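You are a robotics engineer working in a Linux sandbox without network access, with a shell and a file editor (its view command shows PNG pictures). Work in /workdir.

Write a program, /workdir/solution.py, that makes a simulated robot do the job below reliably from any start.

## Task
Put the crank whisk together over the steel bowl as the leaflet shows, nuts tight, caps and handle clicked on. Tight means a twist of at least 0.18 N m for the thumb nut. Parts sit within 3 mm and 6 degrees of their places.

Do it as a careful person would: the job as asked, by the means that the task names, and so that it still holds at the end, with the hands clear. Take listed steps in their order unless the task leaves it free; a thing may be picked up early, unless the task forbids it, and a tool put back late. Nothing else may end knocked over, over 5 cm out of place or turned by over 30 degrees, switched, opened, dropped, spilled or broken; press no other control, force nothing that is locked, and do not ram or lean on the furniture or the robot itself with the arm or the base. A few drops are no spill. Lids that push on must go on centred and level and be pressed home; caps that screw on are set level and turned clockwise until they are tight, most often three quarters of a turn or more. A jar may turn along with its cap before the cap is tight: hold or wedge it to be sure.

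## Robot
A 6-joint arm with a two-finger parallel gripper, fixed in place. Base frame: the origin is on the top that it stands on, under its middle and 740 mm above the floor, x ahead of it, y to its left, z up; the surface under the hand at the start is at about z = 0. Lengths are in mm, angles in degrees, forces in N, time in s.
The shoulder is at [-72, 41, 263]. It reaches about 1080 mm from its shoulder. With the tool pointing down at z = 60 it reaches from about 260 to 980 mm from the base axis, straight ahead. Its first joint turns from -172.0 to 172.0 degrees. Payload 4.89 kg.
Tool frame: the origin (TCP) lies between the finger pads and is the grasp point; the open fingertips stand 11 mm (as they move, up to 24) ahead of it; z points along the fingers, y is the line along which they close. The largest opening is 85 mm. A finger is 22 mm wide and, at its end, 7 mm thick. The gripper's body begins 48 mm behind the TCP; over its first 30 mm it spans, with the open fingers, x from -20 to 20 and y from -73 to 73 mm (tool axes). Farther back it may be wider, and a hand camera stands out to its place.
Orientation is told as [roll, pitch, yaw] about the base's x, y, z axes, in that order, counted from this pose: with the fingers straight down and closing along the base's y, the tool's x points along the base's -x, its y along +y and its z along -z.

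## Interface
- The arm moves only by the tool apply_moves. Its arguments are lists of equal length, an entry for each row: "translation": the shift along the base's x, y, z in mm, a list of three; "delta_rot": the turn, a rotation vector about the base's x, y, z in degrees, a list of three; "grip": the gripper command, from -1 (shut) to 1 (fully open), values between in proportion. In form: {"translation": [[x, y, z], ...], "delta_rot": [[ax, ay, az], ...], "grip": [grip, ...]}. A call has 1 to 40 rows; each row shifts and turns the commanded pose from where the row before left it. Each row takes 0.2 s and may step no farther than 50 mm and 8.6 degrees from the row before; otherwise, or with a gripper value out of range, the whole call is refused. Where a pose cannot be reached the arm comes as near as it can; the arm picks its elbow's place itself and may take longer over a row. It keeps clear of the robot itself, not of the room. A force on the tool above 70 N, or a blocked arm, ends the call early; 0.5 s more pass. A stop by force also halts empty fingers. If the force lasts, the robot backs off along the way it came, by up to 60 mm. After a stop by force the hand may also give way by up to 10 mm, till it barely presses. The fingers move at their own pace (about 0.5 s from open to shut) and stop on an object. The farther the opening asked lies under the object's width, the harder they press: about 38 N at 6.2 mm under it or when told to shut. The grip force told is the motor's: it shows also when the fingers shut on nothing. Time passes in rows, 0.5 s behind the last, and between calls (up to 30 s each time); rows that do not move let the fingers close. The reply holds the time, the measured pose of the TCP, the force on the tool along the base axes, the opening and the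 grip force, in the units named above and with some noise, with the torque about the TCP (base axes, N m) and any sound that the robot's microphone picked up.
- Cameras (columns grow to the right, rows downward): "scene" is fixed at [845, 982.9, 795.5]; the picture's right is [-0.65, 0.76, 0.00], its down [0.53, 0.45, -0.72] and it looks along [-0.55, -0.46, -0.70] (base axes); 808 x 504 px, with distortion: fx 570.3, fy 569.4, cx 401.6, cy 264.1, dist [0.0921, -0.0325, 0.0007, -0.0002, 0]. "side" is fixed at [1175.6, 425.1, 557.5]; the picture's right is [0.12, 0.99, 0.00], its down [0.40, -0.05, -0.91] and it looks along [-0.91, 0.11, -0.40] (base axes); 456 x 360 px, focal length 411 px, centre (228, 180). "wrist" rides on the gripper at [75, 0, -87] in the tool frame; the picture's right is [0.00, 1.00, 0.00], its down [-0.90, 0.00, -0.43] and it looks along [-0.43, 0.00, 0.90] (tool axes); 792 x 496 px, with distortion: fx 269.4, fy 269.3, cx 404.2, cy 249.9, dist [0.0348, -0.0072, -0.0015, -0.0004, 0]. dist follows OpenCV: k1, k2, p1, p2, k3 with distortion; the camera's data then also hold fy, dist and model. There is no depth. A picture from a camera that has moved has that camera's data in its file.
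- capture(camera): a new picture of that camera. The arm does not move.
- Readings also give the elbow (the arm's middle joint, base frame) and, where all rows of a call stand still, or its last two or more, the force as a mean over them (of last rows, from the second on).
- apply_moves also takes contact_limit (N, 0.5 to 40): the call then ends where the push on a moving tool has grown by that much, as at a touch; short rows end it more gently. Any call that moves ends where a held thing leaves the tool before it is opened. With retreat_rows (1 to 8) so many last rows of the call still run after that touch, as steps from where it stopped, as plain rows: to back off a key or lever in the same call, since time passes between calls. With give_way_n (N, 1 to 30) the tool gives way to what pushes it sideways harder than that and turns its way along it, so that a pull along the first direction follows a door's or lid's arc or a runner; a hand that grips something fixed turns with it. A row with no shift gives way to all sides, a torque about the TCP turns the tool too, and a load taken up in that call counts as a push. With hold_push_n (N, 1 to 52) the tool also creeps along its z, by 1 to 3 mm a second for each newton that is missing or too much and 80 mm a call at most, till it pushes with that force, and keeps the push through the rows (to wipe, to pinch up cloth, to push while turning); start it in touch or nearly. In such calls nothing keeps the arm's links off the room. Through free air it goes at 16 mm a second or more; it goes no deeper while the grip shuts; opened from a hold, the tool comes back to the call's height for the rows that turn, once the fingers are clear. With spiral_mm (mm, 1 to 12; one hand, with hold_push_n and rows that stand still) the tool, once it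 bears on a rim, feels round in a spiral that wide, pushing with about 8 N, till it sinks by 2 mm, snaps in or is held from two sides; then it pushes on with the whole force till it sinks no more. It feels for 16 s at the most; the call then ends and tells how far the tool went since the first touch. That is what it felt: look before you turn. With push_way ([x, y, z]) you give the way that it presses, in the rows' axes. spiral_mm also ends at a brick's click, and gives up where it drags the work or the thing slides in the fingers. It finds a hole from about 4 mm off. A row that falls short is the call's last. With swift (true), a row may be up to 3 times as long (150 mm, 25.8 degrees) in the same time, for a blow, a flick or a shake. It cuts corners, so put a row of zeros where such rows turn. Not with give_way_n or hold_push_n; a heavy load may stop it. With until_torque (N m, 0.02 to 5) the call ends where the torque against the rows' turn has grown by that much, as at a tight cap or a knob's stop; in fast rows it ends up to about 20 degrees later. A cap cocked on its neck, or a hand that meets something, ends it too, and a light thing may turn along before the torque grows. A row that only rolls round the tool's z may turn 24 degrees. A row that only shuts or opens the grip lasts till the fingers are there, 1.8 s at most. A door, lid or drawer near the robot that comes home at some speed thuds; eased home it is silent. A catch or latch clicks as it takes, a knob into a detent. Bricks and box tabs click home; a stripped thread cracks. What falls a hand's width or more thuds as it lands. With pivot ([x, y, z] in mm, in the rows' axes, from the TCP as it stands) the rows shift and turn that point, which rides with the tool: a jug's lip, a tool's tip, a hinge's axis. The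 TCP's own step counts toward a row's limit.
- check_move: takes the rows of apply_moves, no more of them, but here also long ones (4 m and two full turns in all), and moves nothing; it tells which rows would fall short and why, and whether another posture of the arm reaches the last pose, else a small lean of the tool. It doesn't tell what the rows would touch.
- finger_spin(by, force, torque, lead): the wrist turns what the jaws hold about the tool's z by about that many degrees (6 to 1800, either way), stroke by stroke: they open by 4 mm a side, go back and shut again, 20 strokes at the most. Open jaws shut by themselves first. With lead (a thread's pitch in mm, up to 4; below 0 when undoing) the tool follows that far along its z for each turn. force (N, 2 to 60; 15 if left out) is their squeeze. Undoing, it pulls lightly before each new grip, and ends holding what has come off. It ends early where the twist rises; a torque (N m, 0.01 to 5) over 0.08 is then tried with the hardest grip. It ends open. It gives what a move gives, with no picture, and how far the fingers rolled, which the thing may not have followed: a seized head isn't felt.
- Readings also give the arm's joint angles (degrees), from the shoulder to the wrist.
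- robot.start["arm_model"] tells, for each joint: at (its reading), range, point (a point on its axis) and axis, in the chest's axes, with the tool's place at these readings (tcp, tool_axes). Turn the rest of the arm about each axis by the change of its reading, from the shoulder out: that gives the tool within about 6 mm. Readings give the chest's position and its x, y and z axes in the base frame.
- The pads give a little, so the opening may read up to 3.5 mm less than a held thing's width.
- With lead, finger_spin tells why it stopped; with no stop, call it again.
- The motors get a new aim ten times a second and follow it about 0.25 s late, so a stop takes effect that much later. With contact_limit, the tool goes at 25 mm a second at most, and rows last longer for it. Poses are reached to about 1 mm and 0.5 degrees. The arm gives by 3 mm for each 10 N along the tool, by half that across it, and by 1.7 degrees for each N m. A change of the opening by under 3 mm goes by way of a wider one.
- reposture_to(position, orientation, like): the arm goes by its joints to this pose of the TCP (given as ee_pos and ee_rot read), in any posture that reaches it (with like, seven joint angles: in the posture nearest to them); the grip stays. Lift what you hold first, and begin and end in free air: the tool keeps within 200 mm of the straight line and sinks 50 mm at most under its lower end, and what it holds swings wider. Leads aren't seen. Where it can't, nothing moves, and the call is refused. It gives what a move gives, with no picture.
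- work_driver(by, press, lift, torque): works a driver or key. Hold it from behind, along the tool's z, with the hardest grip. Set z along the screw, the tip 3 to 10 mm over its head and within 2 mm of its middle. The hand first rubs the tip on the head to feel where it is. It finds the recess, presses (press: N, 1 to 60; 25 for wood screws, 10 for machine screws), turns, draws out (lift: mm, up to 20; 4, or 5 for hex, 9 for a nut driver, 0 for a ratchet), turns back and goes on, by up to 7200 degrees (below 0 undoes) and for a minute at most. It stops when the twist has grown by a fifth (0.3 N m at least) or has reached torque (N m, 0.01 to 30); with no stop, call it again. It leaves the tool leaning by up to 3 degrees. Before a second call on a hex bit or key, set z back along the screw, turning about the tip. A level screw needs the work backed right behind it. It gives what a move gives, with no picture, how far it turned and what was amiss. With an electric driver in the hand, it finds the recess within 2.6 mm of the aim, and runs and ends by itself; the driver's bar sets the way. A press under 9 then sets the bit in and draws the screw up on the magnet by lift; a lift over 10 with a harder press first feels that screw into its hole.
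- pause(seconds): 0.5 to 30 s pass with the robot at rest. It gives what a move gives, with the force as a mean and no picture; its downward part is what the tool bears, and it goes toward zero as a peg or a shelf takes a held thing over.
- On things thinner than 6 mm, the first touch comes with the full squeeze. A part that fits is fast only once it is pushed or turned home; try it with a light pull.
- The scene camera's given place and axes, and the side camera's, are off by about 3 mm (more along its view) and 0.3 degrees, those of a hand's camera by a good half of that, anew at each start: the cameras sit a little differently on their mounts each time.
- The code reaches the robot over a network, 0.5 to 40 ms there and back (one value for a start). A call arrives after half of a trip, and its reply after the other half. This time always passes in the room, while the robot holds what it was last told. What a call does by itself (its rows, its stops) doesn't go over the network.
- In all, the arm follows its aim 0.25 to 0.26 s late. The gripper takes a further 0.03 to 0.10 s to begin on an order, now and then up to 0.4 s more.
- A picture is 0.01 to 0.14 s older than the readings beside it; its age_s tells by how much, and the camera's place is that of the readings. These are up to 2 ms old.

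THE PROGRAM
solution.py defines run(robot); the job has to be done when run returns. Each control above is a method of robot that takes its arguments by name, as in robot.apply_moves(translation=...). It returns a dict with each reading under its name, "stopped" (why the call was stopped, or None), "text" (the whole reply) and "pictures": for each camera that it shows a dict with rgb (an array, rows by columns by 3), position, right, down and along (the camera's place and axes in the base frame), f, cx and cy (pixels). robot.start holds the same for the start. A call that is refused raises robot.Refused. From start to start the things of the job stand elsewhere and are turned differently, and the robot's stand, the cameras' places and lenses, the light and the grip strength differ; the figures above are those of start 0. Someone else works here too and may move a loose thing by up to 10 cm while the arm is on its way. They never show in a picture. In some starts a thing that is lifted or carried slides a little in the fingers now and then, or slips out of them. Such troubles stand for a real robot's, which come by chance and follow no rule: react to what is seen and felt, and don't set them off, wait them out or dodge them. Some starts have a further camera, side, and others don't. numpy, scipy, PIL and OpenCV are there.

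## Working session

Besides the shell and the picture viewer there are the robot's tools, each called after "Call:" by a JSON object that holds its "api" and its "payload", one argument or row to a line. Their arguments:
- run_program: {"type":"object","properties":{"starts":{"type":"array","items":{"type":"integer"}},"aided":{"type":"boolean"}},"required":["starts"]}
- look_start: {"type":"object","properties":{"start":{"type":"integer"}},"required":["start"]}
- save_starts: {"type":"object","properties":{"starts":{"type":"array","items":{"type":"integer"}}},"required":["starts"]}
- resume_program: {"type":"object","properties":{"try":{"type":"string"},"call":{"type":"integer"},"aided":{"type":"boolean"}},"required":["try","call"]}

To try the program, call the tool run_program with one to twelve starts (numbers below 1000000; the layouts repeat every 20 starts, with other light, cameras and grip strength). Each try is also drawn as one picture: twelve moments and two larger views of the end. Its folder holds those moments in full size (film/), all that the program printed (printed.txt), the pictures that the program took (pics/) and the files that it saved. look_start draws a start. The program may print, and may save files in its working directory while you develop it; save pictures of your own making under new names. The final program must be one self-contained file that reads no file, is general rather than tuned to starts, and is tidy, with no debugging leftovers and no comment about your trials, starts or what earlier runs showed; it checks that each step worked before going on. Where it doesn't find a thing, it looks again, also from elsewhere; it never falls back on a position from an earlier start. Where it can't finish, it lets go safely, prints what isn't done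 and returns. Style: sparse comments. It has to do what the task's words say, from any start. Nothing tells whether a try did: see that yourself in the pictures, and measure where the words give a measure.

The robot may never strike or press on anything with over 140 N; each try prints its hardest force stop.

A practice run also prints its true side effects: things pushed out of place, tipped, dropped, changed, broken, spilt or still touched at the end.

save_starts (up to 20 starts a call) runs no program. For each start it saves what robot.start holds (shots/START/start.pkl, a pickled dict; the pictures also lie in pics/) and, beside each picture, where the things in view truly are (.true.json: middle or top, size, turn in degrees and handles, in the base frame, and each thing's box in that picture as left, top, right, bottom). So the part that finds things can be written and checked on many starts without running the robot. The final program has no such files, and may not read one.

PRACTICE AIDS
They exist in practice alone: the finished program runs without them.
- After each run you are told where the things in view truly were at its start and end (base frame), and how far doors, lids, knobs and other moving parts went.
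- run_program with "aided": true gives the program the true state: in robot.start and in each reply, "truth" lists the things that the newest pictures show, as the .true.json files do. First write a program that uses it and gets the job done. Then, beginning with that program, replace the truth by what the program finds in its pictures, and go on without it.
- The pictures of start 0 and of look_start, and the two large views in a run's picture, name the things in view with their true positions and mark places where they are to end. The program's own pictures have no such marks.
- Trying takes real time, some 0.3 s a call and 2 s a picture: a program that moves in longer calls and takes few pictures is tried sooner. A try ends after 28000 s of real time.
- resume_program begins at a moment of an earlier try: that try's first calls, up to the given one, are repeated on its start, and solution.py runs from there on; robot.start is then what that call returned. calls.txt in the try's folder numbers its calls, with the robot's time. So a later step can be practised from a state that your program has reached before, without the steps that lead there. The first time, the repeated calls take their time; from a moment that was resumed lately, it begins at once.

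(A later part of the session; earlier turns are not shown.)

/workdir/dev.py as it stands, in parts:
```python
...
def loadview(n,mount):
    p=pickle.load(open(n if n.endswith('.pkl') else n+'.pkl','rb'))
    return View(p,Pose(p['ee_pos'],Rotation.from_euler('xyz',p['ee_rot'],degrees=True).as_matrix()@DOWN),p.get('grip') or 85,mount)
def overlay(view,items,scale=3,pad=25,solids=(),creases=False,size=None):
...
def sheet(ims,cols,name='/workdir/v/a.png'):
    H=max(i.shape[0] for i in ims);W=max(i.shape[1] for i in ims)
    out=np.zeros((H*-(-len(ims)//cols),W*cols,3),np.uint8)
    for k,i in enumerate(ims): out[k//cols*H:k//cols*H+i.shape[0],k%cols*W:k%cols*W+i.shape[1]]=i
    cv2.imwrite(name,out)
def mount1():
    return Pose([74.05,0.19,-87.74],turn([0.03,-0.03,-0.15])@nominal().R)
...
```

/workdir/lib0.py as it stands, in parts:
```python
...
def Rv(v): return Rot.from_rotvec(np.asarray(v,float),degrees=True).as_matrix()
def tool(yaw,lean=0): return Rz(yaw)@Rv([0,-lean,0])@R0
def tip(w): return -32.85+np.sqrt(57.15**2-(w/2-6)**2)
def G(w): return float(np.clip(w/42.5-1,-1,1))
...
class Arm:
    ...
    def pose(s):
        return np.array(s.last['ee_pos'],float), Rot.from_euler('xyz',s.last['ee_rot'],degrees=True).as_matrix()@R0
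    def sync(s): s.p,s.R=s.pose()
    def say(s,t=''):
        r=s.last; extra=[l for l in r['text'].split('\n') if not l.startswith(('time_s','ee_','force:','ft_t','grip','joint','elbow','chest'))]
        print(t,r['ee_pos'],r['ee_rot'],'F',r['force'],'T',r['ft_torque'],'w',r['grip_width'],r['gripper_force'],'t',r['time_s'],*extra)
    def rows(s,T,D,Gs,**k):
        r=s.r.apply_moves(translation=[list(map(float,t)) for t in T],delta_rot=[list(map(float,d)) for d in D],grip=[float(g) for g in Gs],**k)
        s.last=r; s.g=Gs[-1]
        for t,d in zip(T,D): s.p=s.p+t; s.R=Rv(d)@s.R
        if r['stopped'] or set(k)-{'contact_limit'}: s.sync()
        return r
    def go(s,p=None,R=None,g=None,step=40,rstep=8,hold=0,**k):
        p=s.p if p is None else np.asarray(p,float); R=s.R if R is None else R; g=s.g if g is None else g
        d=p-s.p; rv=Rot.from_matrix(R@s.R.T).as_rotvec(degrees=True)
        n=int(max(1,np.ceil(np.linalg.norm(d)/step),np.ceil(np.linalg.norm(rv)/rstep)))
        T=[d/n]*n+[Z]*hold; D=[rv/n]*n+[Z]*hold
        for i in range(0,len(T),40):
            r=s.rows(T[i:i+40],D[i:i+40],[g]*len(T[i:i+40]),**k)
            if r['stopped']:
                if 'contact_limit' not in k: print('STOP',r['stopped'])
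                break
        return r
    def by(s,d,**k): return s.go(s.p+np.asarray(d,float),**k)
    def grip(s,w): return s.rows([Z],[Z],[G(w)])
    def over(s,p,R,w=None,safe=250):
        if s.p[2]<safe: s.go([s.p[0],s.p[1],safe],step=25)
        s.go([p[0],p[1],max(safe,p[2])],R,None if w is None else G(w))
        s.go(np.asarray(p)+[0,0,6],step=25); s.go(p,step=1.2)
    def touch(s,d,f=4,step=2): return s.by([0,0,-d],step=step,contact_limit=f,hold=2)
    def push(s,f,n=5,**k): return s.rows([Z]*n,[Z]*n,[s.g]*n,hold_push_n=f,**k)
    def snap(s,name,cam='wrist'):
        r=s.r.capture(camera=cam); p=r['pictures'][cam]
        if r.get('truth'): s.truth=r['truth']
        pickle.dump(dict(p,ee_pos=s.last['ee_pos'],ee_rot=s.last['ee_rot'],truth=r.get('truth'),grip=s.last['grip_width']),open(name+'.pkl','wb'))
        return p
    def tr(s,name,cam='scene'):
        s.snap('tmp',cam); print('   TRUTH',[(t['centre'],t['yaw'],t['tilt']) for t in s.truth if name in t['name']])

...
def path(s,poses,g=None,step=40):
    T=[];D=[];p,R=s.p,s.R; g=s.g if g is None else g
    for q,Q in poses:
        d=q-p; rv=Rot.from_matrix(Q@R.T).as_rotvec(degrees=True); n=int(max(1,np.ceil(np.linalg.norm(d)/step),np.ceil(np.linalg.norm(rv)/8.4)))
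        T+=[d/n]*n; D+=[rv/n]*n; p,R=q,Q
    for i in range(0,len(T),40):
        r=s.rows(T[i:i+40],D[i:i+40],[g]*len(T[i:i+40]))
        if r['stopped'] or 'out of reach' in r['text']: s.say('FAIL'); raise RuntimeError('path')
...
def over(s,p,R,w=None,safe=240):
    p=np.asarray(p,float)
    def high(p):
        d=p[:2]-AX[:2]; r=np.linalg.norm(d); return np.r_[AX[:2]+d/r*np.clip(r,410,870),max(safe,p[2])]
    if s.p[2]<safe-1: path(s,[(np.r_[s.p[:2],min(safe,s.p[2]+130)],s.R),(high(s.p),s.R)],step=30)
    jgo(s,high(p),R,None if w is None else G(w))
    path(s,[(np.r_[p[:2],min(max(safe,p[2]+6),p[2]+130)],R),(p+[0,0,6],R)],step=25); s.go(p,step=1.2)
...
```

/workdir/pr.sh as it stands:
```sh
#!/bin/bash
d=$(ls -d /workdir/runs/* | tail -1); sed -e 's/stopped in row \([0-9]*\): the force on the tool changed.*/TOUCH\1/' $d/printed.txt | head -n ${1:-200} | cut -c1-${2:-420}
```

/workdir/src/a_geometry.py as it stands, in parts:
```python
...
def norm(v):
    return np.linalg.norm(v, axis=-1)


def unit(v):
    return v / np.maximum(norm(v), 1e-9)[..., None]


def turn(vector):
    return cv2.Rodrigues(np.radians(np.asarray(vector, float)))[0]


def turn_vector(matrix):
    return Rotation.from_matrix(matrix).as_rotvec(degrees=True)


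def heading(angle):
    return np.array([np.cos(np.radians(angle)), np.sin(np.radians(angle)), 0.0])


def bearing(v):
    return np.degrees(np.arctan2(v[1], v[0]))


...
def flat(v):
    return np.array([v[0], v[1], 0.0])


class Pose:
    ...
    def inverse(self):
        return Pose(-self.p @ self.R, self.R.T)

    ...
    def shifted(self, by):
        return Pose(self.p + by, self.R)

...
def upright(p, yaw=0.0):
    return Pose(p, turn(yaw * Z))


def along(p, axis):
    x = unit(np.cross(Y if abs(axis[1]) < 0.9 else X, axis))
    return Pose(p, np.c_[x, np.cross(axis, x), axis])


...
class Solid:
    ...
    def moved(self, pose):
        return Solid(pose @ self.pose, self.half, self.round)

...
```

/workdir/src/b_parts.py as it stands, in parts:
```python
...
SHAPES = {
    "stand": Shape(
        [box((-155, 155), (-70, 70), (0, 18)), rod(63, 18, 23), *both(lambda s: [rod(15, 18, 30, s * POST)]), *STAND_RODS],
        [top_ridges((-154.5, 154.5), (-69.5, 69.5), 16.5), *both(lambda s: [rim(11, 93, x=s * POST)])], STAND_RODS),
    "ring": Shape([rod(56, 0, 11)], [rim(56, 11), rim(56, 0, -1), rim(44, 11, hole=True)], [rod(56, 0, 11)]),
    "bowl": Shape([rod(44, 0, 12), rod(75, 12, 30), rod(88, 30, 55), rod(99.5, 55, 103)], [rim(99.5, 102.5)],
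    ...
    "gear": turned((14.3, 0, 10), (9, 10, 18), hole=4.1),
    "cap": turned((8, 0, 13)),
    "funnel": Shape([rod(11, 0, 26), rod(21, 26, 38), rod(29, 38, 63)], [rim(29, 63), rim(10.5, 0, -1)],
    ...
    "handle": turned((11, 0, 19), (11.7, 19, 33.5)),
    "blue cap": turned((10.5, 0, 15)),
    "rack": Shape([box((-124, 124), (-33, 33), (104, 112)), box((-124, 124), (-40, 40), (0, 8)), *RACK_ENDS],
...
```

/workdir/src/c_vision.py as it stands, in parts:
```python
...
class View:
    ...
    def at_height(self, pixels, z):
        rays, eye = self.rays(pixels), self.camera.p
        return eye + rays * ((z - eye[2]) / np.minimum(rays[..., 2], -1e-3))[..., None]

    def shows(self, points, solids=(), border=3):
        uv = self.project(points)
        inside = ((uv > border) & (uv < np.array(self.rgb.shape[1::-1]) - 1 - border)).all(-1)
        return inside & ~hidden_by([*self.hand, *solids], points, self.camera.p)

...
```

View /workdir/v/a.png

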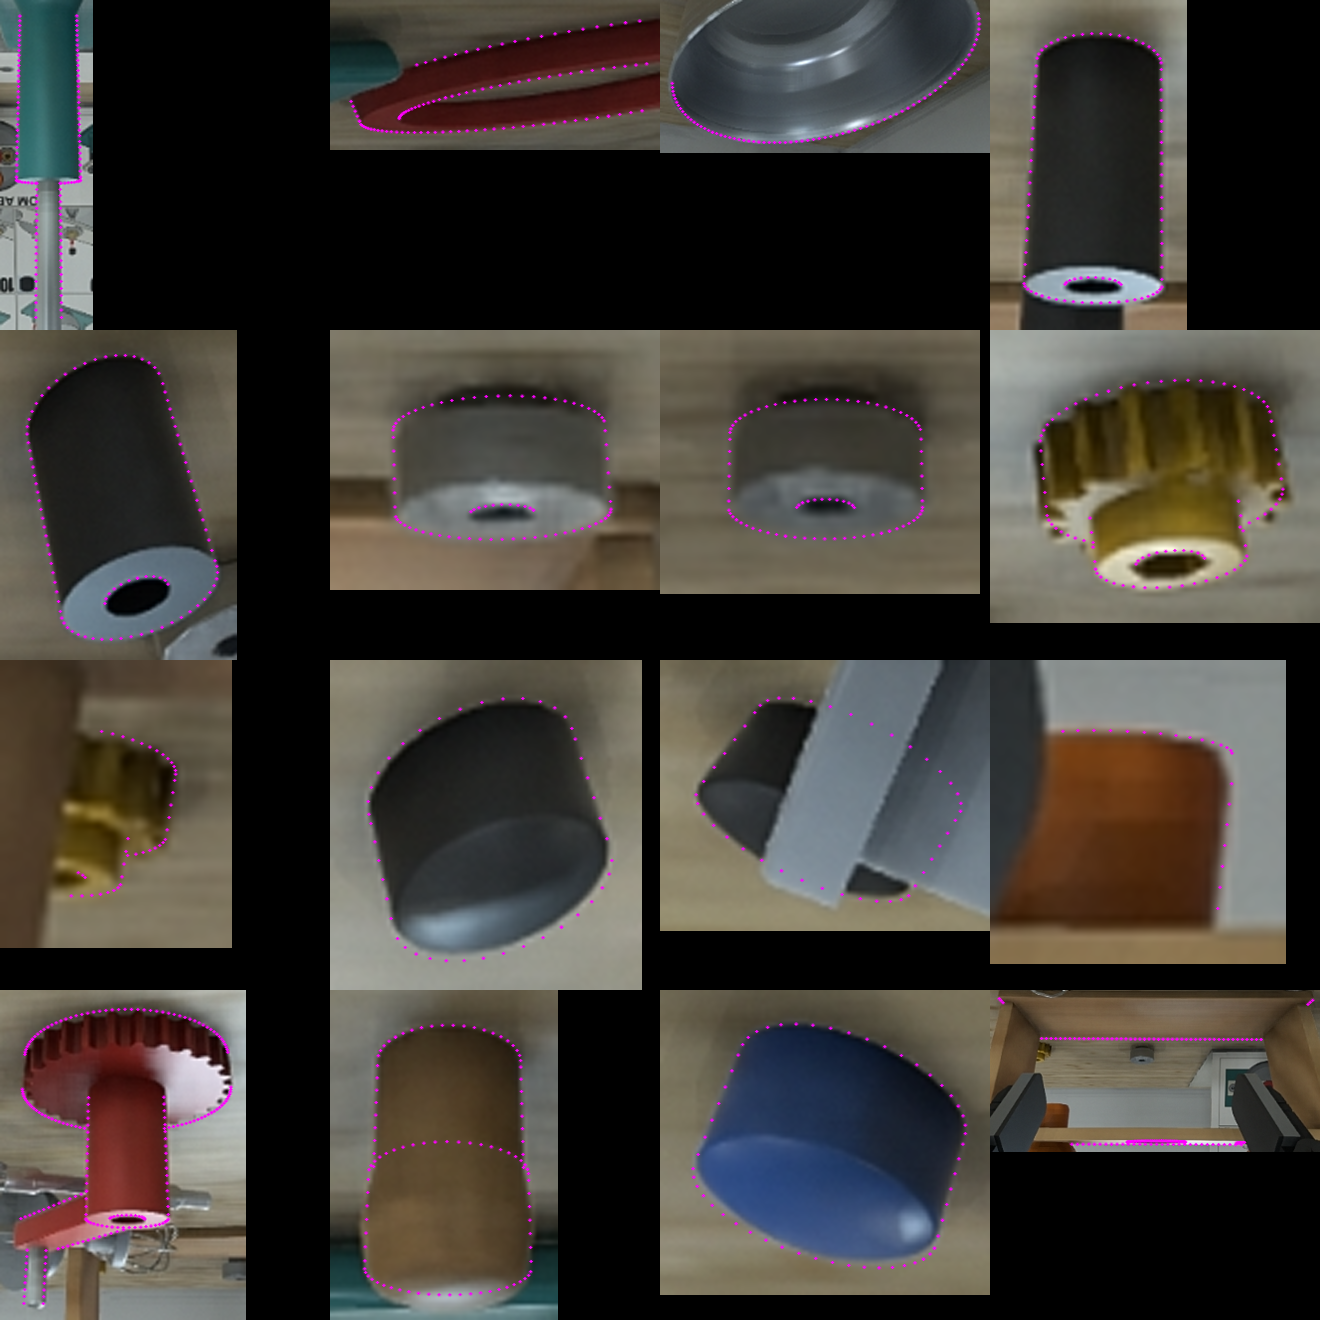

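```bash
cd /workdir; sed -i 's/turned((8, 0, 13))/turned((8, 0, 12.2))/; s/turned((10.5, 0, 15))/turned((10.5, 0, 14.2))/' src/b_parts.py
cat > lib1.py <<'E'
import sys; sys.path.insert(0,'/workdir')
import lib0
from lib0 import Arm, tool, G, Rv, tip
from dev import *
M=mount1()
def now(s): return Pose(*s.pose())
def view(s,name):
    s.snap(name); return loadview(name,M)
def creep(s,goal,tol=0.15,n=4,axes=(1,1,0)):
    E=[]
    for i in range(n):
        c=now(s); d=(goal.p-c.p)*axes; rv=turn_vector(goal.R@c.R.T); E.append((round(float(norm(d)),2),round(float(norm(rv)),2)))
        if norm(d)<tol and norm(rv)<.15: break
        k=int(min(40,max(1,np.ceil(norm(d)/0.045),np.ceil(norm(rv)/0.02))))
        s.rows([d/k]*k,[rv/k]*k,[s.g]*k)
    print('   creep',E)
def at(s,goal,w=None,safe=260,fine=True):
    s.over(goal.p,goal.R,w,safe)
    if fine: creep(s,goal)
def lookat(s,c,yaw,name,dist=170,lean=0,safe=260,w=None):
    R=tool(yaw,lean); cam=Pose(ZERO,R)@M; p=np.asarray(c,float)-dist*(turn(8*cam.R[:,0])@cam.axis)-cam.p
    s.over(p,R,w,safe); return s.view(name)
for f in (now,view,creep,at,lookat): setattr(Arm,f.__name__,f)
def show(name,view,items,**k): cv2.imwrite(name+'.png',overlay(view,[(SHAPES[a],b) for a,b in items],size=500,**k))
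E
cat > solution.py <<'E'
import os,sys
sys.path.insert(0,'/workdir')
from lib1 import *
def run(robot):
    a=Arm(robot,G(30))
    S=upright([381.17,289.12,0],3.89)
    sol=[s.moved(S.shifted(18*Z)) for s in SHAPES['bowl'].cover]+[rod(11,93,133,s*128).moved(S) for s in (-1,1)]
    vs=[a.lookat(S.p+130*Z,y,f's{y}',260,w=85) for y in (94,-86,4)]
    S,m=fit(SHAPES['stand'],S,vs,SLIDE_TURN,sol,search=3); print('stand',S.p,S.yaw,m)
    for v in vs: q,m=fit(SHAPES['stand'],S,[v],SLIDE_TURN,sol); print(q.p,q.yaw,m)
    show('stand',vs[0],[('stand',S)],solids=sol)
    B=upright([406.3,414.63,0],0.29)
    a.at(Pose(B.p+27*Z,tool(90.29)),62); a.grip(0); a.say('bridge')
    H=a.now().inverse()@B
    a.by([0,0,60],step=10); v=a.view('bh')
    q,m=fit(SHAPES['bridge'],v.tool@H,[v],FREE); H2=v.tool.inverse()@q; print('hand',H.p,H2.p,turn_vector(H2.R@H.R.T),m)
    q,m=fit(SHAPES['bridge'],v.tool@H,[v],SLIDE_TURN); H2=v.tool.inverse()@q; print('hand',H.p,H2.p,turn_vector(H2.R@H.R.T),m)
    show('bh',v,[('bridge',q)])
    a.at(S.shifted(161*Z)@H2.inverse()); v=a.view('bo'); show('bo',v,[('bridge',v.tool@H2),('stand',S)])
    a.touch(32,5,1); a.say('down'); print((a.now()@H2).p); a.tr('bridge')
    a.grip(62); a.by([0,0,100],step=15); a.tr('bridge'); a.snap('br5')
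    N=np.array([610.37,376.39,0])
    a.at(Pose(N+[0,0,tip(30)+3],tool(90)),50); a.grip(0); a.say('nut'); H=a.now().inverse()@upright(N)
    a.by([0,0,60],step=10); v=a.view('nh'); q,m=fit(SHAPES['nut'],v.tool@H,[v],SLIDE,creases=True); H2=v.tool.inverse()@q; print(H.p,H2.p,m); show('nh',v,[('nut',q)],creases=True)
    goal=Pose(S.out([128,0,161]),tool(94)@H2.R)@H2.inverse()
    a.at(goal); a.touch(20,4,1); a.say('nut down'); print((a.now()@H2).p); a.snap('nd')
    a.push(6,spiral_mm=3); a.say('spiral'); print((a.now()@H2).p); a.snap('nd2'); a.tr('nut')
E
```

```text
(no output)
```

Call:
{"api": "resume_program", "payload": {
  "try": "009_start1",
  "call": 109,
  "aided": true
}}

```text
start 1: the program ran to its end; ended at 349 s after 61 calls; force stops 0; side effects: cw nut1 is still touched; picture: runs/011_start1/film.png
truly, at the start (base frame, mm): whisk stand middle [381.0, 290.0, 79.0], turned 4.0 degrees; bowl ring middle [129.0, 258.0, 6.0], turned -16.0 degrees; footed steel bowl middle [-3.0, 488.0, 52.0], turned -82.0 degrees; gear bridge middle [406.0, 442.0, 37.0], turned 0.0 degrees; spacer middle [650.0, 277.0, 20.0], turned 160.0 degrees; wire whisk middle [801.0, 324.0, 22.0], turned -142.0 degrees; small gear middle [839.0, 535.0, 9.0], turned -117.0 degrees; spacer middle [657.0, 331.0, 20.0], turned -90.0 degrees; wire whisk middle [798.0, 219.0, 22.0], turned -115.0 degrees; small gear middle [588.0, 288.0, 9.0], turned 159.0 degrees; crank gear middle [767.0, 193.0, 32.0], turned 47.0 degrees; sugar funnel middle [785.0, 455.0, 116.0], turned 0.0 degrees; thumb nut middle [715.0, 542.0, 8.0], turned 179.0 degrees; spindle cap middle [592.0, 197.0, 7.0], turned -68.0 degrees; thumb nut middle [610.0, 376.0, 8.0], turned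 -114.0 degrees; spindle cap middle [874.0, 329.0, 7.0], turned 29.0 degrees
truly, at the end (base frame, mm): whisk stand middle [381.0, 290.0, 79.0], turned 4.0 degrees; bowl ring middle [396.0, 356.0, 26.0], turned -57.0 degrees; footed steel bowl middle [30.0, 436.0, 52.0], turned -83.0 degrees; gear bridge middle [380.0, 317.0, 130.0], turned 4.0 degrees; spacer middle [650.0, 277.0, 20.0], turned 160.0 degrees; wire whisk middle [801.0, 324.0, 22.0], turned -142.0 degrees; small gear middle [839.0, 535.0, 9.0], turned -117.0 degrees; spacer middle [657.0, 331.0, 20.0], turned -90.0 degrees; wire whisk middle [798.0, 219.0, 22.0], turned -115.0 degrees; small gear middle [588.0, 288.0, 9.0], turned 159.0 degrees; crank gear middle [767.0, 193.0, 32.0], turned 47.0 degrees; sugar funnel middle [785.0, 454.0, 116.0], turned 0.0 degrees; thumb nut middle [715.0, 542.0, 8.0], turned 179.0 degrees; spindle cap middle [592.0, 197.0, 7.0], turned -68.0 degrees; thumb nut middle [509.0, 298.0, 161.0], turned -109.0 degrees; spindle cap middle [874.0, 329.0, 7.0], turned 29.0 degrees
stand [381.42 289.8    0.  ] 3.711185008844129 0.8024749166222029
[383.1  289.98   0.  ] 4.242619212303162 0.84434107127713
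[384.59 289.68   0.  ] 2.778255742067277 0.7759914787229664
[382.43 289.92   0.  ] 3.6964728294315545 0.9114455411003696
   creep [(1.02, 0.5), (1.86, 0.42), (1.61, 0.43), (1.92, 0.37)]
bridge [408.6, 413.6, 27.0] [0.2, 0.1, 90.2] F [-1.2, 1.2, 0.4] T [0.03, -0.1, 0.01] w 41.0 29.1 t 224.4 mean force: [-0.22, -0.18, 0.89]
hand [-1.09  2.2  27.01] [-0.94 -0.02 26.64] [-0.14 -0.03  0.01] 0.8927472099037228
hand [-1.09  2.2  27.01] [-1.04  0.07 27.  ] [-0.   -0.    0.11] 0.7419428974833517
   creep [(6.95, 0.46), (2.11, 0.36), (2.89, 0.36), (2.97, 0.36)]
down [380.0, 291.0, 185.0] [0.2, 0.1, 93.9] F [0.3, 0.2, -1.8] T [0.03, 0.0, 0.01] w 41.0 28.5 t 269.5 stopped in row 7: the force on the tool changed by as much as was asked; the commanded pose now lies on the row's line, as far along as the tool got
[379.77 291.98 158.  ]
   TRUTH [([378.0, 319.0, 195.0], 4.0, 0)]
   TRUTH [([374.0, 318.0, 175.0], 4.0, 8)]
   creep [(1.19, 0.59), (0.74, 0.3), (1.13, 0.28), (0.63, 0.22)]
nut [611.0, 376.3, 28.9] [0.1, 0.3, 90.0] F [-0.2, 1.4, 7.4] T [0.22, -0.05, -0.01] w 27.6 29.4 t 300.2 mean force: [-0.19, 1.44, 6.61]
[-0.24  0.58 28.9 ] [-0.36  0.19 28.9 ] 0.7962967712770809
   creep [(3.89, 0.46), (2.37, 0.64), (1.7, 0.58), (1.7, 0.85)]
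nut down [508.8, 298.5, 177.7] [-0.2, 0.4, 94.0] F [-0.1, 0.0, -2.3] T [0.0, 0.04, -0.01] w 27.6 29.0 t 345.2 stopped in row 13: the force on the tool changed by as much as was asked; the commanded pose now lies on the row's line, as far along as the tool got
[508.7  298.65 148.8 ]
spiral [508.8, 298.4, 177.7] [-0.4, 0.1, 93.5] F [-0.8, 0.6, -1.2] T [0.03, 0.01, 0.0] w 27.6 28.5 t 349.1 mean force: [-0.96, -0.23, 5.29] the tool went since the first touch: [0.0, -0.1, 0.0] stopped in row 5: it sank and bears again, or is held from two sides; the commanded pose is now the measured one
[508.79 298.71 148.8 ]
   TRUTH [([715.0, 542.0, 8.0], 179.0, 0), ([509.0, 298.0, 161.0], -109.0, 0)]
```

View /workdir/runs/011_start1/film.png

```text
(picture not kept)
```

```bash
cd /workdir; head -20 runs/011_start1/calls.txt; head -12 runs/009_start1/calls.txt; sed -n 100,114p runs/011_start1/calls.txt
```

```text
1 6.2 s apply_moves
2 8.9 s apply_moves
3 10.4 s apply_moves
4 11.2 s apply_moves
5 11.9 s apply_moves
6 12.6 s apply_moves
7 13.4 s apply_moves
8 14.1 s apply_moves
9 14.8 s apply_moves
10 15.8 s apply_moves
11 18.3 s apply_moves
12 20.9 s apply_moves
13 22.3 s apply_moves
14 23.9 s apply_moves
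15 24.6 s apply_moves
16 25.3 s apply_moves
17 26.1 s apply_moves
18 26.8 s apply_moves
19 27.6 s apply_moves
20 28.3 s apply_moves
1 6.2 s apply_moves
2 8.9 s apply_moves
3 10.4 s apply_moves
4 11.2 s apply_moves
5 11.9 s apply_moves
6 12.7 s apply_moves
7 13.4 s apply_moves
8 14.1 s apply_moves
9 14.9 s apply_moves
10 16.0 s apply_moves
11 18.6 s apply_moves
12 21.3 s apply_moves
100 144.2 s apply_moves
101 144.9 s apply_moves
102 145.6 s apply_moves
103 146.3 s apply_moves
104 147.1 s apply_moves
105 147.8 s apply_moves
106 160.4 s apply_moves
107 161.3 s apply_moves
108 162.4 s apply_moves
109 162.5 s capture
110 163.4 s apply_moves
111 168.4 s apply_moves
112 169.3 s apply_moves
113 170.9 s apply_moves
114 170.9 s capture
```

```bash
cd /workdir; cat > solution.py <<'E'
import os,sys
sys.path.insert(0,'/workdir')
from lib1 import *
def run(robot):
    a=Arm(robot)
    a.jgo([600,100,250],tool(0))
    for L in (0.004,0.014,0.04,0.06,0.14,0.26,1.04):
        q=a.now(); a.rows([L*X]*40,[ZERO]*40,[1]*40); r=a.now(); a.rows([-L*X]*40,[ZERO]*40,[1]*40)
        print(L,40*L,r.p-q.p,a.now().p-r.p)
    for L in (0.004,0.014,0.04,0.06,0.14,1.04):
        q=a.now(); a.rows([ZERO]*40,[L*Z]*40,[1]*40); r=a.now(); a.rows([ZERO]*40,[-L*Z]*40,[1]*40)
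        print(L,40*L,turn_vector(r.R@q.R.T),r.p-q.p,turn_vector(a.now().R@r.R.T))
    print('cmd',a.p,a.now().p)
    for L in (0.06,0.3,1,3,10,40):
        E=[]
        for i in range(12):
            a.rows([L*X*(-1)**i],[ZERO],[1]); n=a.now(); E.append(np.r_[n.p-a.p,turn_vector(n.R@a.R.T)])
        E=np.array(E); print(L,'mean',E.mean(0),'std',E.std(0),'step',np.diff(E,axis=0).std(0))
    for k in range(3):
        a.rows([40*X*(-1)**k]*3,[ZERO]*3,[1]*3); print('fast',a.now().p-a.p); a.rows([ZERO]*5,[ZERO]*5,[1]*5); print('still',a.now().p-a.p)
E
```

```text
(no output)
```

Call:
{"api": "run_program", "payload": {
  "starts": [1]
}}

```text
start 1: the program ran to its end; ended at 286 s after 105 calls; force stops 0; side effects: none; picture: runs/012_start1/film.png
truly, at the start (base frame, mm): whisk stand middle [381.0, 290.0, 79.0], turned 4.0 degrees; bowl ring middle [129.0, 258.0, 6.0], turned -16.0 degrees; footed steel bowl middle [-3.0, 488.0, 52.0], turned -82.0 degrees; gear bridge middle [406.0, 442.0, 37.0], turned 0.0 degrees; spacer middle [650.0, 277.0, 20.0], turned 160.0 degrees; wire whisk middle [801.0, 324.0, 22.0], turned -142.0 degrees; small gear middle [839.0, 535.0, 9.0], turned -117.0 degrees; spacer middle [657.0, 331.0, 20.0], turned -90.0 degrees; wire whisk middle [798.0, 219.0, 22.0], turned -115.0 degrees; small gear middle [588.0, 288.0, 9.0], turned 159.0 degrees; crank gear middle [767.0, 193.0, 32.0], turned 47.0 degrees; sugar funnel middle [785.0, 455.0, 116.0], turned 0.0 degrees; thumb nut middle [715.0, 542.0, 8.0], turned 179.0 degrees; spindle cap middle [592.0, 197.0, 7.0], turned -68.0 degrees; thumb nut middle [610.0, 376.0, 8.0], turned -114.0 degrees; spindle cap middle [874.0, 329.0, 7.0], turned 29.0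 degrees
truly, at the end (base frame, mm): whisk stand middle [381.0, 290.0, 79.0], turned 4.0 degrees; bowl ring middle [129.0, 258.0, 6.0], turned -16.0 degrees; footed steel bowl middle [-3.0, 488.0, 52.0], turned -82.0 degrees; gear bridge middle [406.0, 442.0, 37.0], turned 0.0 degrees; spacer middle [650.0, 277.0, 20.0], turned 160.0 degrees; wire whisk middle [801.0, 324.0, 22.0], turned -142.0 degrees; small gear middle [839.0, 535.0, 9.0], turned -117.0 degrees; spacer middle [657.0, 331.0, 20.0], turned -90.0 degrees; wire whisk middle [798.0, 219.0, 22.0], turned -115.0 degrees; small gear middle [588.0, 288.0, 9.0], turned 159.0 degrees; crank gear middle [767.0, 193.0, 32.0], turned 47.0 degrees; sugar funnel middle [785.0, 455.0, 116.0], turned 0.0 degrees; thumb nut middle [715.0, 542.0, 8.0], turned 179.0 degrees; spindle cap middle [592.0, 197.0, 7.0], turned -68.0 degrees; thumb nut middle [610.0, 376.0, 8.0], turned -114.0 degrees; spindle cap middle [874.0, 329.0, 7.0], turned 29.0 degrees
0.004 0.16 [ 0.  -0.6  0.1] [0. 0. 0.]
0.014 0.56 [0. 0. 0.] [0. 0. 0.]
0.04 1.6 [0. 0. 0.] [0. 0. 0.]
0.06 2.4 [ 4.4 -0.5 -2. ] [-4.9 -0.2  0.2]
0.14 5.6000000000000005 [4.1 0.  0.5] [-3.9  0.3 -0.2]
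0.26 10.4 [11.4 -0.1 -0.3] [-10.8  -0.1  -0.3]
1.04 41.6 [38.6  0.1 -1.5] [-38.9   0.7   1.8]
0.004 0.16 [0. 0. 0.] [ 0.  -0.1 -0.2] [0. 0. 0.]
0.014 0.56 [0.  0.  0.5] [-0.3 -1.4  0.3] [ 0.   0.  -0.5]
0.04 1.6 [0.  0.  1.5] [ 0.5 -0.2 -0.6] [ 0.   0.  -1.5]
0.06 2.4 [0.  0.  2.5] [-0.2 -1.1  0.2] [ 0.  -0.1 -2.5]
0.14 5.6000000000000005 [-0.   0.1  5.6] [-0.8  0.7  0.4] [ 0.   0.  -5.6]
1.04 41.6 [ 0.13 -0.06 41.9 ] [ 0.7 -0.5 -0.9] [ -0.   -0.  -41.8]
cmd [600. 100. 250.] [600.4 100.3 250.2]
0.06 mean [ 0.01  0.02  0.56  0.1  -0.1   0.1 ] std [0.32 0.53 0.62 0.   0.   0.  ] step [0.36 0.46 0.8  0.   0.   0.  ]
0.3 mean [-0.18  0.13  0.23  0.1  -0.1   0.1 ] std [0.33 0.35 0.55 0.   0.   0.  ] step [0.5  0.5  0.45 0.   0.   0.  ]
1 mean [ 0.29  0.1   0.43  0.1  -0.1   0.1 ] std [0.46 0.27 0.58 0.   0.   0.  ] step [0.75 0.46 0.7  0.   0.   0.  ]
3 mean [-0.38  0.56  0.72  0.1  -0.1   0.1 ] std [0.45 0.67 0.31 0.   0.   0.  ] step [0.63 0.66 0.44 0.   0.   0.  ]
10 mean [ 0.38  0.19  0.52  0.1  -0.13  0.1 ] std [0.52 0.56 0.78 0.   0.06 0.  ] step [0.34 0.4  1.03 0.   0.12 0.  ]
40 mean [-0.91  0.7   0.88  0.13 -0.1   0.08] std [1.22 0.72 2.13 0.05 0.2  0.04] step [1.09 0.91 1.88 0.08 0.4  0.06]
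fast [0.4 1.9 0.9]
still [-0.1  1.9  0.8]
fast [-0.4 -1.4  1.2]
still [-0.1 -1.3  1. ]
fast [1.8 0.5 1.2]
still [1.2 0.3 1.2]
```

```bash
cd /workdir
python3 - <<'E'
s=open('lib0.py').read()
s=s.replace("""    def rows(s,T,D,Gs,**k):
""","""    def rows(s,T,D,Gs,**k):
        T=np.diff(np.round(np.cumsum([Z]+list(T),0),1),axis=0).round(1); D=np.round(np.array(D,float),2)
""")
s=s.replace("def go(s,p=None,R=None,g=None,step=40,rstep=8,","def go(s,p=None,R=None,g=None,step=40,rstep=8,")
open('lib0.py','w').write(s)
s=open('lib1.py').read()
a=s.index('def creep'); b=s.index('def at(')
s=s[:a]+'''def creep(s,goal,tol=0.35,n=12,axes=(1,1,0)):
    E=[]; bias=[]
    for i in range(n):
        c=now(s); d=(goal.p-c.p)*axes; E.append(round(float(norm(d)),1)); bias.append(c.p-s.p)
        if norm(d)<tol: break
        t=goal.p-np.sum(bias,0)/(len(bias)+2)-s.p
        if np.abs(t).max()<.06: t=0.1*Z
        s.rows([t],[turn_vector(goal.R@s.R.T)],[s.g])
    print('   creep',E,turn_vector(goal.R@now(s).R.T))
'''+s[b:]
open('lib1.py','w').write(s)
E
cat > steps1.py <<'E'
from lib1 import *
S=upright([381.17,289.12,0],3.89)
def inhand(a,kind,H,name,ways=SHIFT,**k):
    v=a.view(name); q,m=fit(SHAPES[kind],v.tool@H,[v],ways,creases=True,search=2,**k); H2=v.tool.inverse()@q
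    print('   in hand',kind,H.p,H2.p,turn_vector(H2.R@H.R.T),round(m,2)); show(name,v,[(kind,q)],creases=True); return H2
def pick(a,kind,P,z,yaw,w,name,ways=SHIFT):
    a.at(Pose(P.p+z*Z,tool(yaw)),w); a.grip(0); a.say(kind); H=a.now().inverse()@P
    a.by([0,0,60],step=10); return inhand(a,kind,H,name,ways)
def put(a,H,p,yaw,**k):
    goal=Pose(p,tool(yaw)@H.R)@H.inverse(); a.at(goal,**k)
def base(a):
    u,v=S.R[:,0],S.R[:,1]
    c=np.array([128.8,257.8,0.]); d=heading(110)
    a.at(Pose(c+d*50+30*Z,tool(20)),35); a.grip(0); a.say('ring')
    a.at(Pose(S.p+v*50+57*Z,tool(4))); a.push(6); a.say('ring down')
    a.grip(25); a.by([0,0,100]); a.tr('ring')
    c=np.array([-3.5,488,0.]); d=heading(-60); L=Rv([-12,0,0])
    a.at(Pose(c+d*98.5+103*Z,tool(30)@L),40); a.grip(0); a.by([0,0,20],step=4,hold=3)
    a.at(Pose(S.p-v*98.5+140*Z,tool(4)@L),safe=290); a.push(5,push_way=[0,0,-1]); a.say('bowl down')
    a.grip(30); a.by([0,-10,100]); a.tr('steel')
    for k,(c,sg) in enumerate((([650.2,276.8,0.],1),([657.3,331.1,0.],-1))):
        H=pick(a,'spacer',upright(c),44,90,40,f'sp{k}')
        put(a,H,S.out([128*sg,0,161]),94); a.push(8,spiral_mm=4); a.say('spiral'); print((a.now()@H).p)
        a.grip(30); a.by([0,0,100]); a.tr('spacer')
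    H=pick(a,'bridge',upright([406.3,414.63,0],0.29),27,90.29,62,'bh',SLIDE_TURN)
    a.at(S.shifted(161*Z)@H.inverse()); a.push(8,spiral_mm=3); a.say('spiral'); print((a.now()@H).p); a.tr('bridge')
    a.grip(62); a.by([0,0,100],step=15); a.tr('bridge'); a.snap('br5')
E
cat > solution.py <<'E'
import os,sys
sys.path.insert(0,'/workdir')
from steps1 import *
def run(robot):
    a=Arm(robot)
    base(a)
    H=pick(a,'nut',upright([610.37,376.39,0]),28,90,50,'nh')
    put(a,H,S.out([128,0,161]),94)
    a.push(6,spiral_mm=3); a.say('spiral'); print((a.now()@H).p); a.snap('nd2'); a.tr('nut')
    for i in range(3):
        a.last=robot.finger_spin(by=1800,force=15,torque=0.3,lead=1.25); a.sync(); a.say('spin'); a.tr('nut'); a.snap(f'n{i}')
E
```

```text
(no output)
```

Call:
{"api": "run_program", "payload": {
  "starts": [1],
  "aided": true
}}

```text
start 1: the program ran to its end; ended at 336 s after 149 calls; force stops 0; side effects: none; picture: runs/013_start1/film.png
truly, at the start (base frame, mm): whisk stand middle [381.0, 290.0, 79.0], turned 4.0 degrees; bowl ring middle [129.0, 258.0, 6.0], turned -16.0 degrees; footed steel bowl middle [-3.0, 488.0, 52.0], turned -82.0 degrees; gear bridge middle [406.0, 442.0, 37.0], turned 0.0 degrees; spacer middle [650.0, 277.0, 20.0], turned 160.0 degrees; wire whisk middle [801.0, 324.0, 22.0], turned -142.0 degrees; small gear middle [839.0, 535.0, 9.0], turned -117.0 degrees; spacer middle [657.0, 331.0, 20.0], turned -90.0 degrees; wire whisk middle [798.0, 219.0, 22.0], turned -115.0 degrees; small gear middle [588.0, 288.0, 9.0], turned 159.0 degrees; crank gear middle [767.0, 193.0, 32.0], turned 47.0 degrees; sugar funnel middle [785.0, 455.0, 116.0], turned 0.0 degrees; thumb nut middle [715.0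, 542.0, 8.0], turned 179.0 degrees; spindle cap middle [592.0, 197.0, 7.0], turned -68.0 degrees; thumb nut middle [610.0, 376.0, 8.0], turned -114.0 degrees; spindle cap middle [874.0, 329.0, 7.0], turned 29.0 degrees
truly, at the end (base frame, mm): whisk stand middle [381.0, 289.0, 79.0], turned 3.0 degrees; bowl ring middle [382.0, 288.0, 24.0], turned -33.0 degrees; footed steel bowl middle [381.0, 287.0, 70.0], turned -110.0 degrees; gear bridge middle [380.0, 317.0, 170.0], turned 3.0 degrees; spacer middle [509.0, 298.0, 113.0], turned 163.0 degrees; wire whisk middle [801.0, 324.0, 22.0], turned -142.0 degrees; small gear middle [839.0, 535.0, 9.0], turned -117.0 degrees; spacer middle [253.0, 282.0, 113.0], turned -89.0 degrees; wire whisk middle [798.0, 219.0, 22.0], turned -115.0 degrees; small gear middle [588.0, 288.0, 9.0], turned 159.0 degrees; crank gear middle [767.0, 193.0, 32.0], turned 47.0 degrees; sugar funnel middle [785.0, 454.0, 116.0], turned 0.0 degrees; thumb nut middle [715.0, 542.0, 8.0], turned 179.0 degrees; spindle cap middle [592.0, 197.0, 7.0], turned -68.0 degrees; thumb nut middle [509.0, 297.0, 153.0], turned -137.0 degrees; spindle cap middle [874.0, 329.0, 7.0], turned 29.0 degrees
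row 5: it sank and bears again, or is held from two sides; the commanded pose is now the measured one
[252.86 281.31 145.06]
   TRUTH [([509.0, 298.0, 113.0], 163.0, 0), ([253.0, 282.0, 113.0], -89.0, 0)]
   creep [0.9, 0.1] [ 0.2   0.   -0.21]
bridge [406.1, 414.6, 26.9] [0.0, 0.2, 90.4] F [0.8, 0.4, 0.4] T [-0.01, 0.03, 0.01] w 40.6 29.2 t 145.0 mean force: [-0.02, -0.11, 1.12]
   in hand bridge [-0.12 -0.2  26.9 ] [-0.19  0.13 26.9 ] [-0.   -0.    0.09] 0.5
   creep [0.3] [ 0.2   0.01 -0.11]
spiral [381.4, 289.7, 159.5] [-0.8, 0.4, 93.4] F [-0.2, 0.4, -2.5] T [0.01, 0.01, 0.01] w 40.6 28.4 t 158.8 mean force: [-0.03, 0.77, 1.23] the tool went since the first touch: [0.2, 0.8, -9.8] stopped in row 5: it sank and bears again, or is held from two sides; the commanded pose is now the measured one
[381.64 289.72 132.6 ]
   TRUTH [([380.0, 317.0, 170.0], 4.0, 0)]
   TRUTH [([380.0, 317.0, 170.0], 3.0, 0)]
   creep [0.6, 0.6, 0.5, 0.8, 0.5, 0.2] [-0.1 -0.1  0.1]
nut [610.3, 376.4, 28.6] [0.1, -0.2, 89.9] F [-0.9, -0.8, 3.4] T [0.01, -0.03, -0.02] w 27.5 28.6 t 173.7 mean force: [-0.77, 0.29, 3.14]
   in hand nut [ 0.11 -0.12 28.6 ] [-0.5   0.14 29.37] [ 0.  0. -0.] 0.81
   creep [0.1] [-0.21  0.09  0.  ]
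spiral [508.6, 297.9, 181.1] [-0.2, -0.3, 93.9] F [0.8, 0.7, 0.2] T [-0.04, 0.04, -0.01] w 27.5 28.5 t 187.8 mean force: [-0.44, 1.04, 3.86] the tool went since the first touch: [-0.1, 0.0, -0.1] stopped in row 5: it sank and bears again, or is held from two sides; the commanded pose is now the measured one
[508.52 298.55 151.74]
   TRUTH [([715.0, 542.0, 8.0], 179.0, 0), ([509.0, 297.0, 161.0], -109.0, 0)]
spin [508.4, 297.1, 176.3] [0.0, 0.6, -136.0] F [1.1, 0.2, -0.9] T [-0.02, 0.0, -0.03] w 42.2 0.0 t 249.1 mean force: [0.07, 0.19, 0.0] fingers rolled: 1130.0 strokes: 7
   TRUTH [([715.0, 542.0, 8.0], 179.0, 0), ([509.0, 297.0, 157.0], -158.0, 0)]
spin [508.8, 297.1, 174.4] [0.1, 0.1, -69.0] F [-0.5, -0.5, 0.1] T [0.01, -0.01, 0.01] w 42.2 0.0 t 325.1 mean force: [-0.04, -0.31, 0.05] fingers rolled: 1046.0 strokes: 8 stopped: the twist at the wrist rose to the torque asked for
   TRUTH [([715.0, 542.0, 8.0], 179.0, 0), ([509.0, 297.0, 153.0], -136.0, 0)]
spin [508.8, 297.3, 174.4] [0.0, 0.1, -70.4] F [-0.3, -0.2, 0.1] T [0.03, 0.02, -0.02] w 42.2 0.1 t 336.3 mean force: [0.0, 0.07, 0.07] fingers rolled: 0.0 strokes: 2 stopped: the twist at the wrist rose to the torque asked for
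   TRUTH [([715.0, 542.0, 8.0], 179.0, 0), ([509.0, 297.0, 153.0], -137.0, 0)]
```

```bash
cd /workdir; ./pr.sh 80 520
```

```text
   creep [0.5, 0.8, 0.8, 0.8, 0.6, 0.4, 0.4, 0.4, 0.5, 0.5, 0.5, 0.4] [ 0.19  0.07 -0.  ]
ring [111.4, 304.9, 30.0] [-0.2, 0.0, 20.0] F [-0.9, 0.2, 0.1] T [0.04, 0.01, 0.01] w 11.2 28.8 t 20.5 mean force: [-0.13, 0.06, 0.34]
   creep [0.1] [-0.11  0.09 -0.1 ]
ring down [377.7, 338.8, 47.9] [-0.1, 0.0, 4.1] F [0.0, 0.4, 3.6] T [-0.08, 0.1, -0.01] w 11.2 28.3 t 31.0 mean force: [-0.08, 0.5, 0.52]
   TRUTH [([381.0, 289.0, 24.0], -33.0, 0)]
   creep [1.4, 0.5, 0.6, 0.6, 0.6, 0.5, 0.5, 0.5, 0.5, 0.5, 0.5, 0.6] [-0.05  0.09  0.2 ]
   creep [0.1] [-0.2  -0.01  0.2 ]
bowl down [388.1, 191.2, 130.9] [12.1, 0.0, 3.8] F [0.6, -0.1, -3.3] T [-0.26, -0.02, 0.01] w 4.6 25.6 t 65.2 mean force: [0.21, 0.04, -2.48]
   TRUTH [([381.0, 289.0, 70.0], -110.0, 0)]
   creep [0.6, 0.5, 0.3] [-0.   0.1 -0.1]
spacer [650.7, 276.3, 44.0] [-0.1, 0.0, 90.1] F [0.3, -0.8, -0.1] T [-0.02, 0.02, 0.0] w 20.5 29.0 t 77.9 mean force: [0.14, 0.05, 0.02]
   in hand spacer [-0.5   0.58 44.  ] [-1.27  0.15 44.12] [-0. -0. -0.] 0.91
   creep [0.4, 0.4, 0.9, 0.7, 0.6, 0.6, 0.9, 0.9, 0.9, 0.9, 0.9, 0.9] [ 0.1   0.01 -0.2 ]
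spiral [509.2, 297.7, 136.9] [0.1, 0.0, 94.2] F [-0.4, 0.0, -0.4] T [-0.01, 0.02, 0.0] w 20.5 28.9 t 101.9 mean force: [-0.19, -0.05, 1.68] the tool went since the first touch: [1.0, 0.3, -52.2] stopped in row 5: it sank and bears again, or is held from two sides; the commanded pose is now the measured one
[508.88 298.95  92.78]
   TRUTH [([509.0, 298.0, 113.0], 163.0, 0), ([657.0, 331.0, 20.0], -90.0, 0)]
   creep [0.6, 0.7, 0.5, 0.5, 0.4, 0.4, 0.1] [-0.   0.5 -0.2]
spacer [657.2, 331.0, 43.7] [-0.5, 0.0, 90.2] F [1.0, -0.1, 0.4] T [-0.01, 0.0, 0.03] w 22.0 29.2 t 115.8 mean force: [0.11, -0.21, 0.28]
   in hand spacer [-0.1   0.28 43.7 ] [-0.79  0.28 43.94] [ 0.  0. -0.] 0.89
   creep [1.1, 1.2, 0.7, 0.8, 0.8, 0.3] [-0.02  0.3   0.  ]
spiral [252.9, 280.3, 189.0] [-0.4, -0.3, 94.0] F [-0.1, 0.5, 1.1] T [0.03, -0.02, -0.01] w 22.0 28.4 t 134.0 mean force: [-0.61, -0.18, 4.91] the tool went since the first touch: [-1.5, 0.7, -13.0] stopped in row 5: it sank and bears again, or is held from two sides; the commanded pose is now the measured one
[252.86 281.31 145.06]
   TRUTH [([509.0, 298.0, 113.0], 163.0, 0), ([253.0, 282.0, 113.0], -89.0, 0)]
   creep [0.9, 0.1] [ 0.2   0.   -0.21]
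bridge [406.1, 414.6, 26.9] [0.0, 0.2, 90.4] F [0.8, 0.4, 0.4] T [-0.01, 0.03, 0.01] w 40.6 29.2 t 145.0 mean force: [-0.02, -0.11, 1.12]
   in hand bridge [-0.12 -0.2  26.9 ] [-0.19  0.13 26.9 ] [-0.   -0.    0.09] 0.5
   creep [0.3] [ 0.2   0.01 -0.11]
spiral [381.4, 289.7, 159.5] [-0.8, 0.4, 93.4] F [-0.2, 0.4, -2.5] T [0.01, 0.01, 0.01] w 40.6 28.4 t 158.8 mean force: [-0.03, 0.77, 1.23] the tool went since the first touch: [0.2, 0.8, -9.8] stopped in row 5: it sank and bears again, or is held from two sides; the commanded pose is now the measured one
[381.64 289.72 132.6 ]
   TRUTH [([380.0, 317.0, 170.0], 4.0, 0)]
   TRUTH [([380.0, 317.0, 170.0], 3.0, 0)]
   creep [0.6, 0.6, 0.5, 0.8, 0.5, 0.2] [-0.1 -0.1  0.1]
nut [610.3, 376.4, 28.6] [0.1, -0.2, 89.9] F [-0.9, -0.8, 3.4] T [0.01, -0.03, -0.02] w 27.5 28.6 t 173.7 mean force: [-0.77, 0.29, 3.14]
   in hand nut [ 0.11 -0.12 28.6 ] [-0.5   0.14 29.37] [ 0.  0. -0.] 0.81
   creep [0.1] [-0.21  0.09  0.  ]
spiral [508.6, 297.9, 181.1] [-0.2, -0.3, 93.9] F [0.8, 0.7, 0.2] T [-0.04, 0.04, -0.01] w 27.5 28.5 t 187.8 mean force: [-0.44, 1.04, 3.86] the tool went since the first touch: [-0.1, 0.0, -0.1] stopped in row 5: it sank and bears again, or is held from two sides; the commanded pose is now the measured one
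[508.52 298.55 151.74]
   TRUTH [([715.0, 542.0, 8.0], 179.0, 0), ([509.0, 297.0, 161.0], -109.0, 0)]
spin [508.4, 297.1, 176.3] [0.0, 0.6, -136.0] F [1.1, 0.2, -0.9] T [-0.02, 0.0, -0.03] w 42.2 0.0 t 249.1 mean force: [0.07, 0.19, 0.0] fingers rolled: 1130.0 strokes: 7
   TRUTH [([715.0, 542.0, 8.0], 179.0, 0), ([509.0, 297.0, 157.0], -158.0, 0)]
spin [508.8, 297.1, 174.4] [0.1, 0.1, -69.0] F [-0.5, -0.5, 0.1] T [0.01, -0.01, 0.01] w 42.2 0.0 t 325.1 mean force: [-0.04, -0.31, 0.05] fingers rolled: 1046.0 strokes: 8 stopped: the twist at the wrist rose to the torque asked for
   TRUTH [([715.0, 542.0, 8.0], 179.0, 0), ([509.0, 297.0, 153.0], -136.0, 0)]
spin [508.8, 297.3, 174.4] [0.0, 0.1, -70.4] F [-0.3, -0.2, 0.1] T [0.03, 0.02, -0.02] w 42.2 0.1 t 336.3 mean force: [0.0, 0.07, 0.07] fingers rolled: 0.0 strokes: 2 stopped: the twist at the wrist rose to the torque asked for
   TRUTH [([715.0, 542.0, 8.0], 179.0, 0), ([509.0, 297.0, 153.0], -137.0, 0)]
```

```bash
cd /workdir
cat > t3.py <<'E'
from dev import *
m=mount1()
V={n:loadview('runs/004_start1/'+n,m) for n in ['s_rack']+[f'cal{i}' for i in range(8)]}
ims=[]
for c,uv in (([801,324,22],[(1215-792,810-496),(1290-792,768-496)]),([798,219,22],[(1172-792,757-496),(1155-792,828-496)])):
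    t,w=V['cal0'].at_height(np.array(uv,float),22); a=unit(unit(flat(t-w))+0.088*Z); p=along(c+33.5*a,a)
    ways=np.r_[SLIDE,np.eye(6)[2:3],np.c_[np.zeros((2,3)),p.R[:,:2].T]]
    vs=[v for v in V.values() if v.shows(p.p)]
    q,mt=fit(SHAPES['whisk'],p,vs,ways,search=5,creases=True); print(p.p,q.p,q.axis,bearing(q.axis),q.tilt,mt,q.p-33.5*q.axis)
    ims+=[overlay(v,[(SHAPES['whisk'],q)],size=400,creases=True) for v in vs[:3]]
sheet(ims,3)
E
python3 t3.py
```

```text
[820.51 296.92  24.94] [820.71 296.7   24.65] [ 0.58 -0.81  0.09] -54.06210020034462 84.6594406499561 0.5859378682613352 [801.14 323.71  21.53]
[765.61 227.05  24.94] [766.35 227.65  24.69] [-0.97  0.24  0.07] 165.82660662607515 85.87925391198903 0.7089575496304862 [798.74 219.47  22.29]
```

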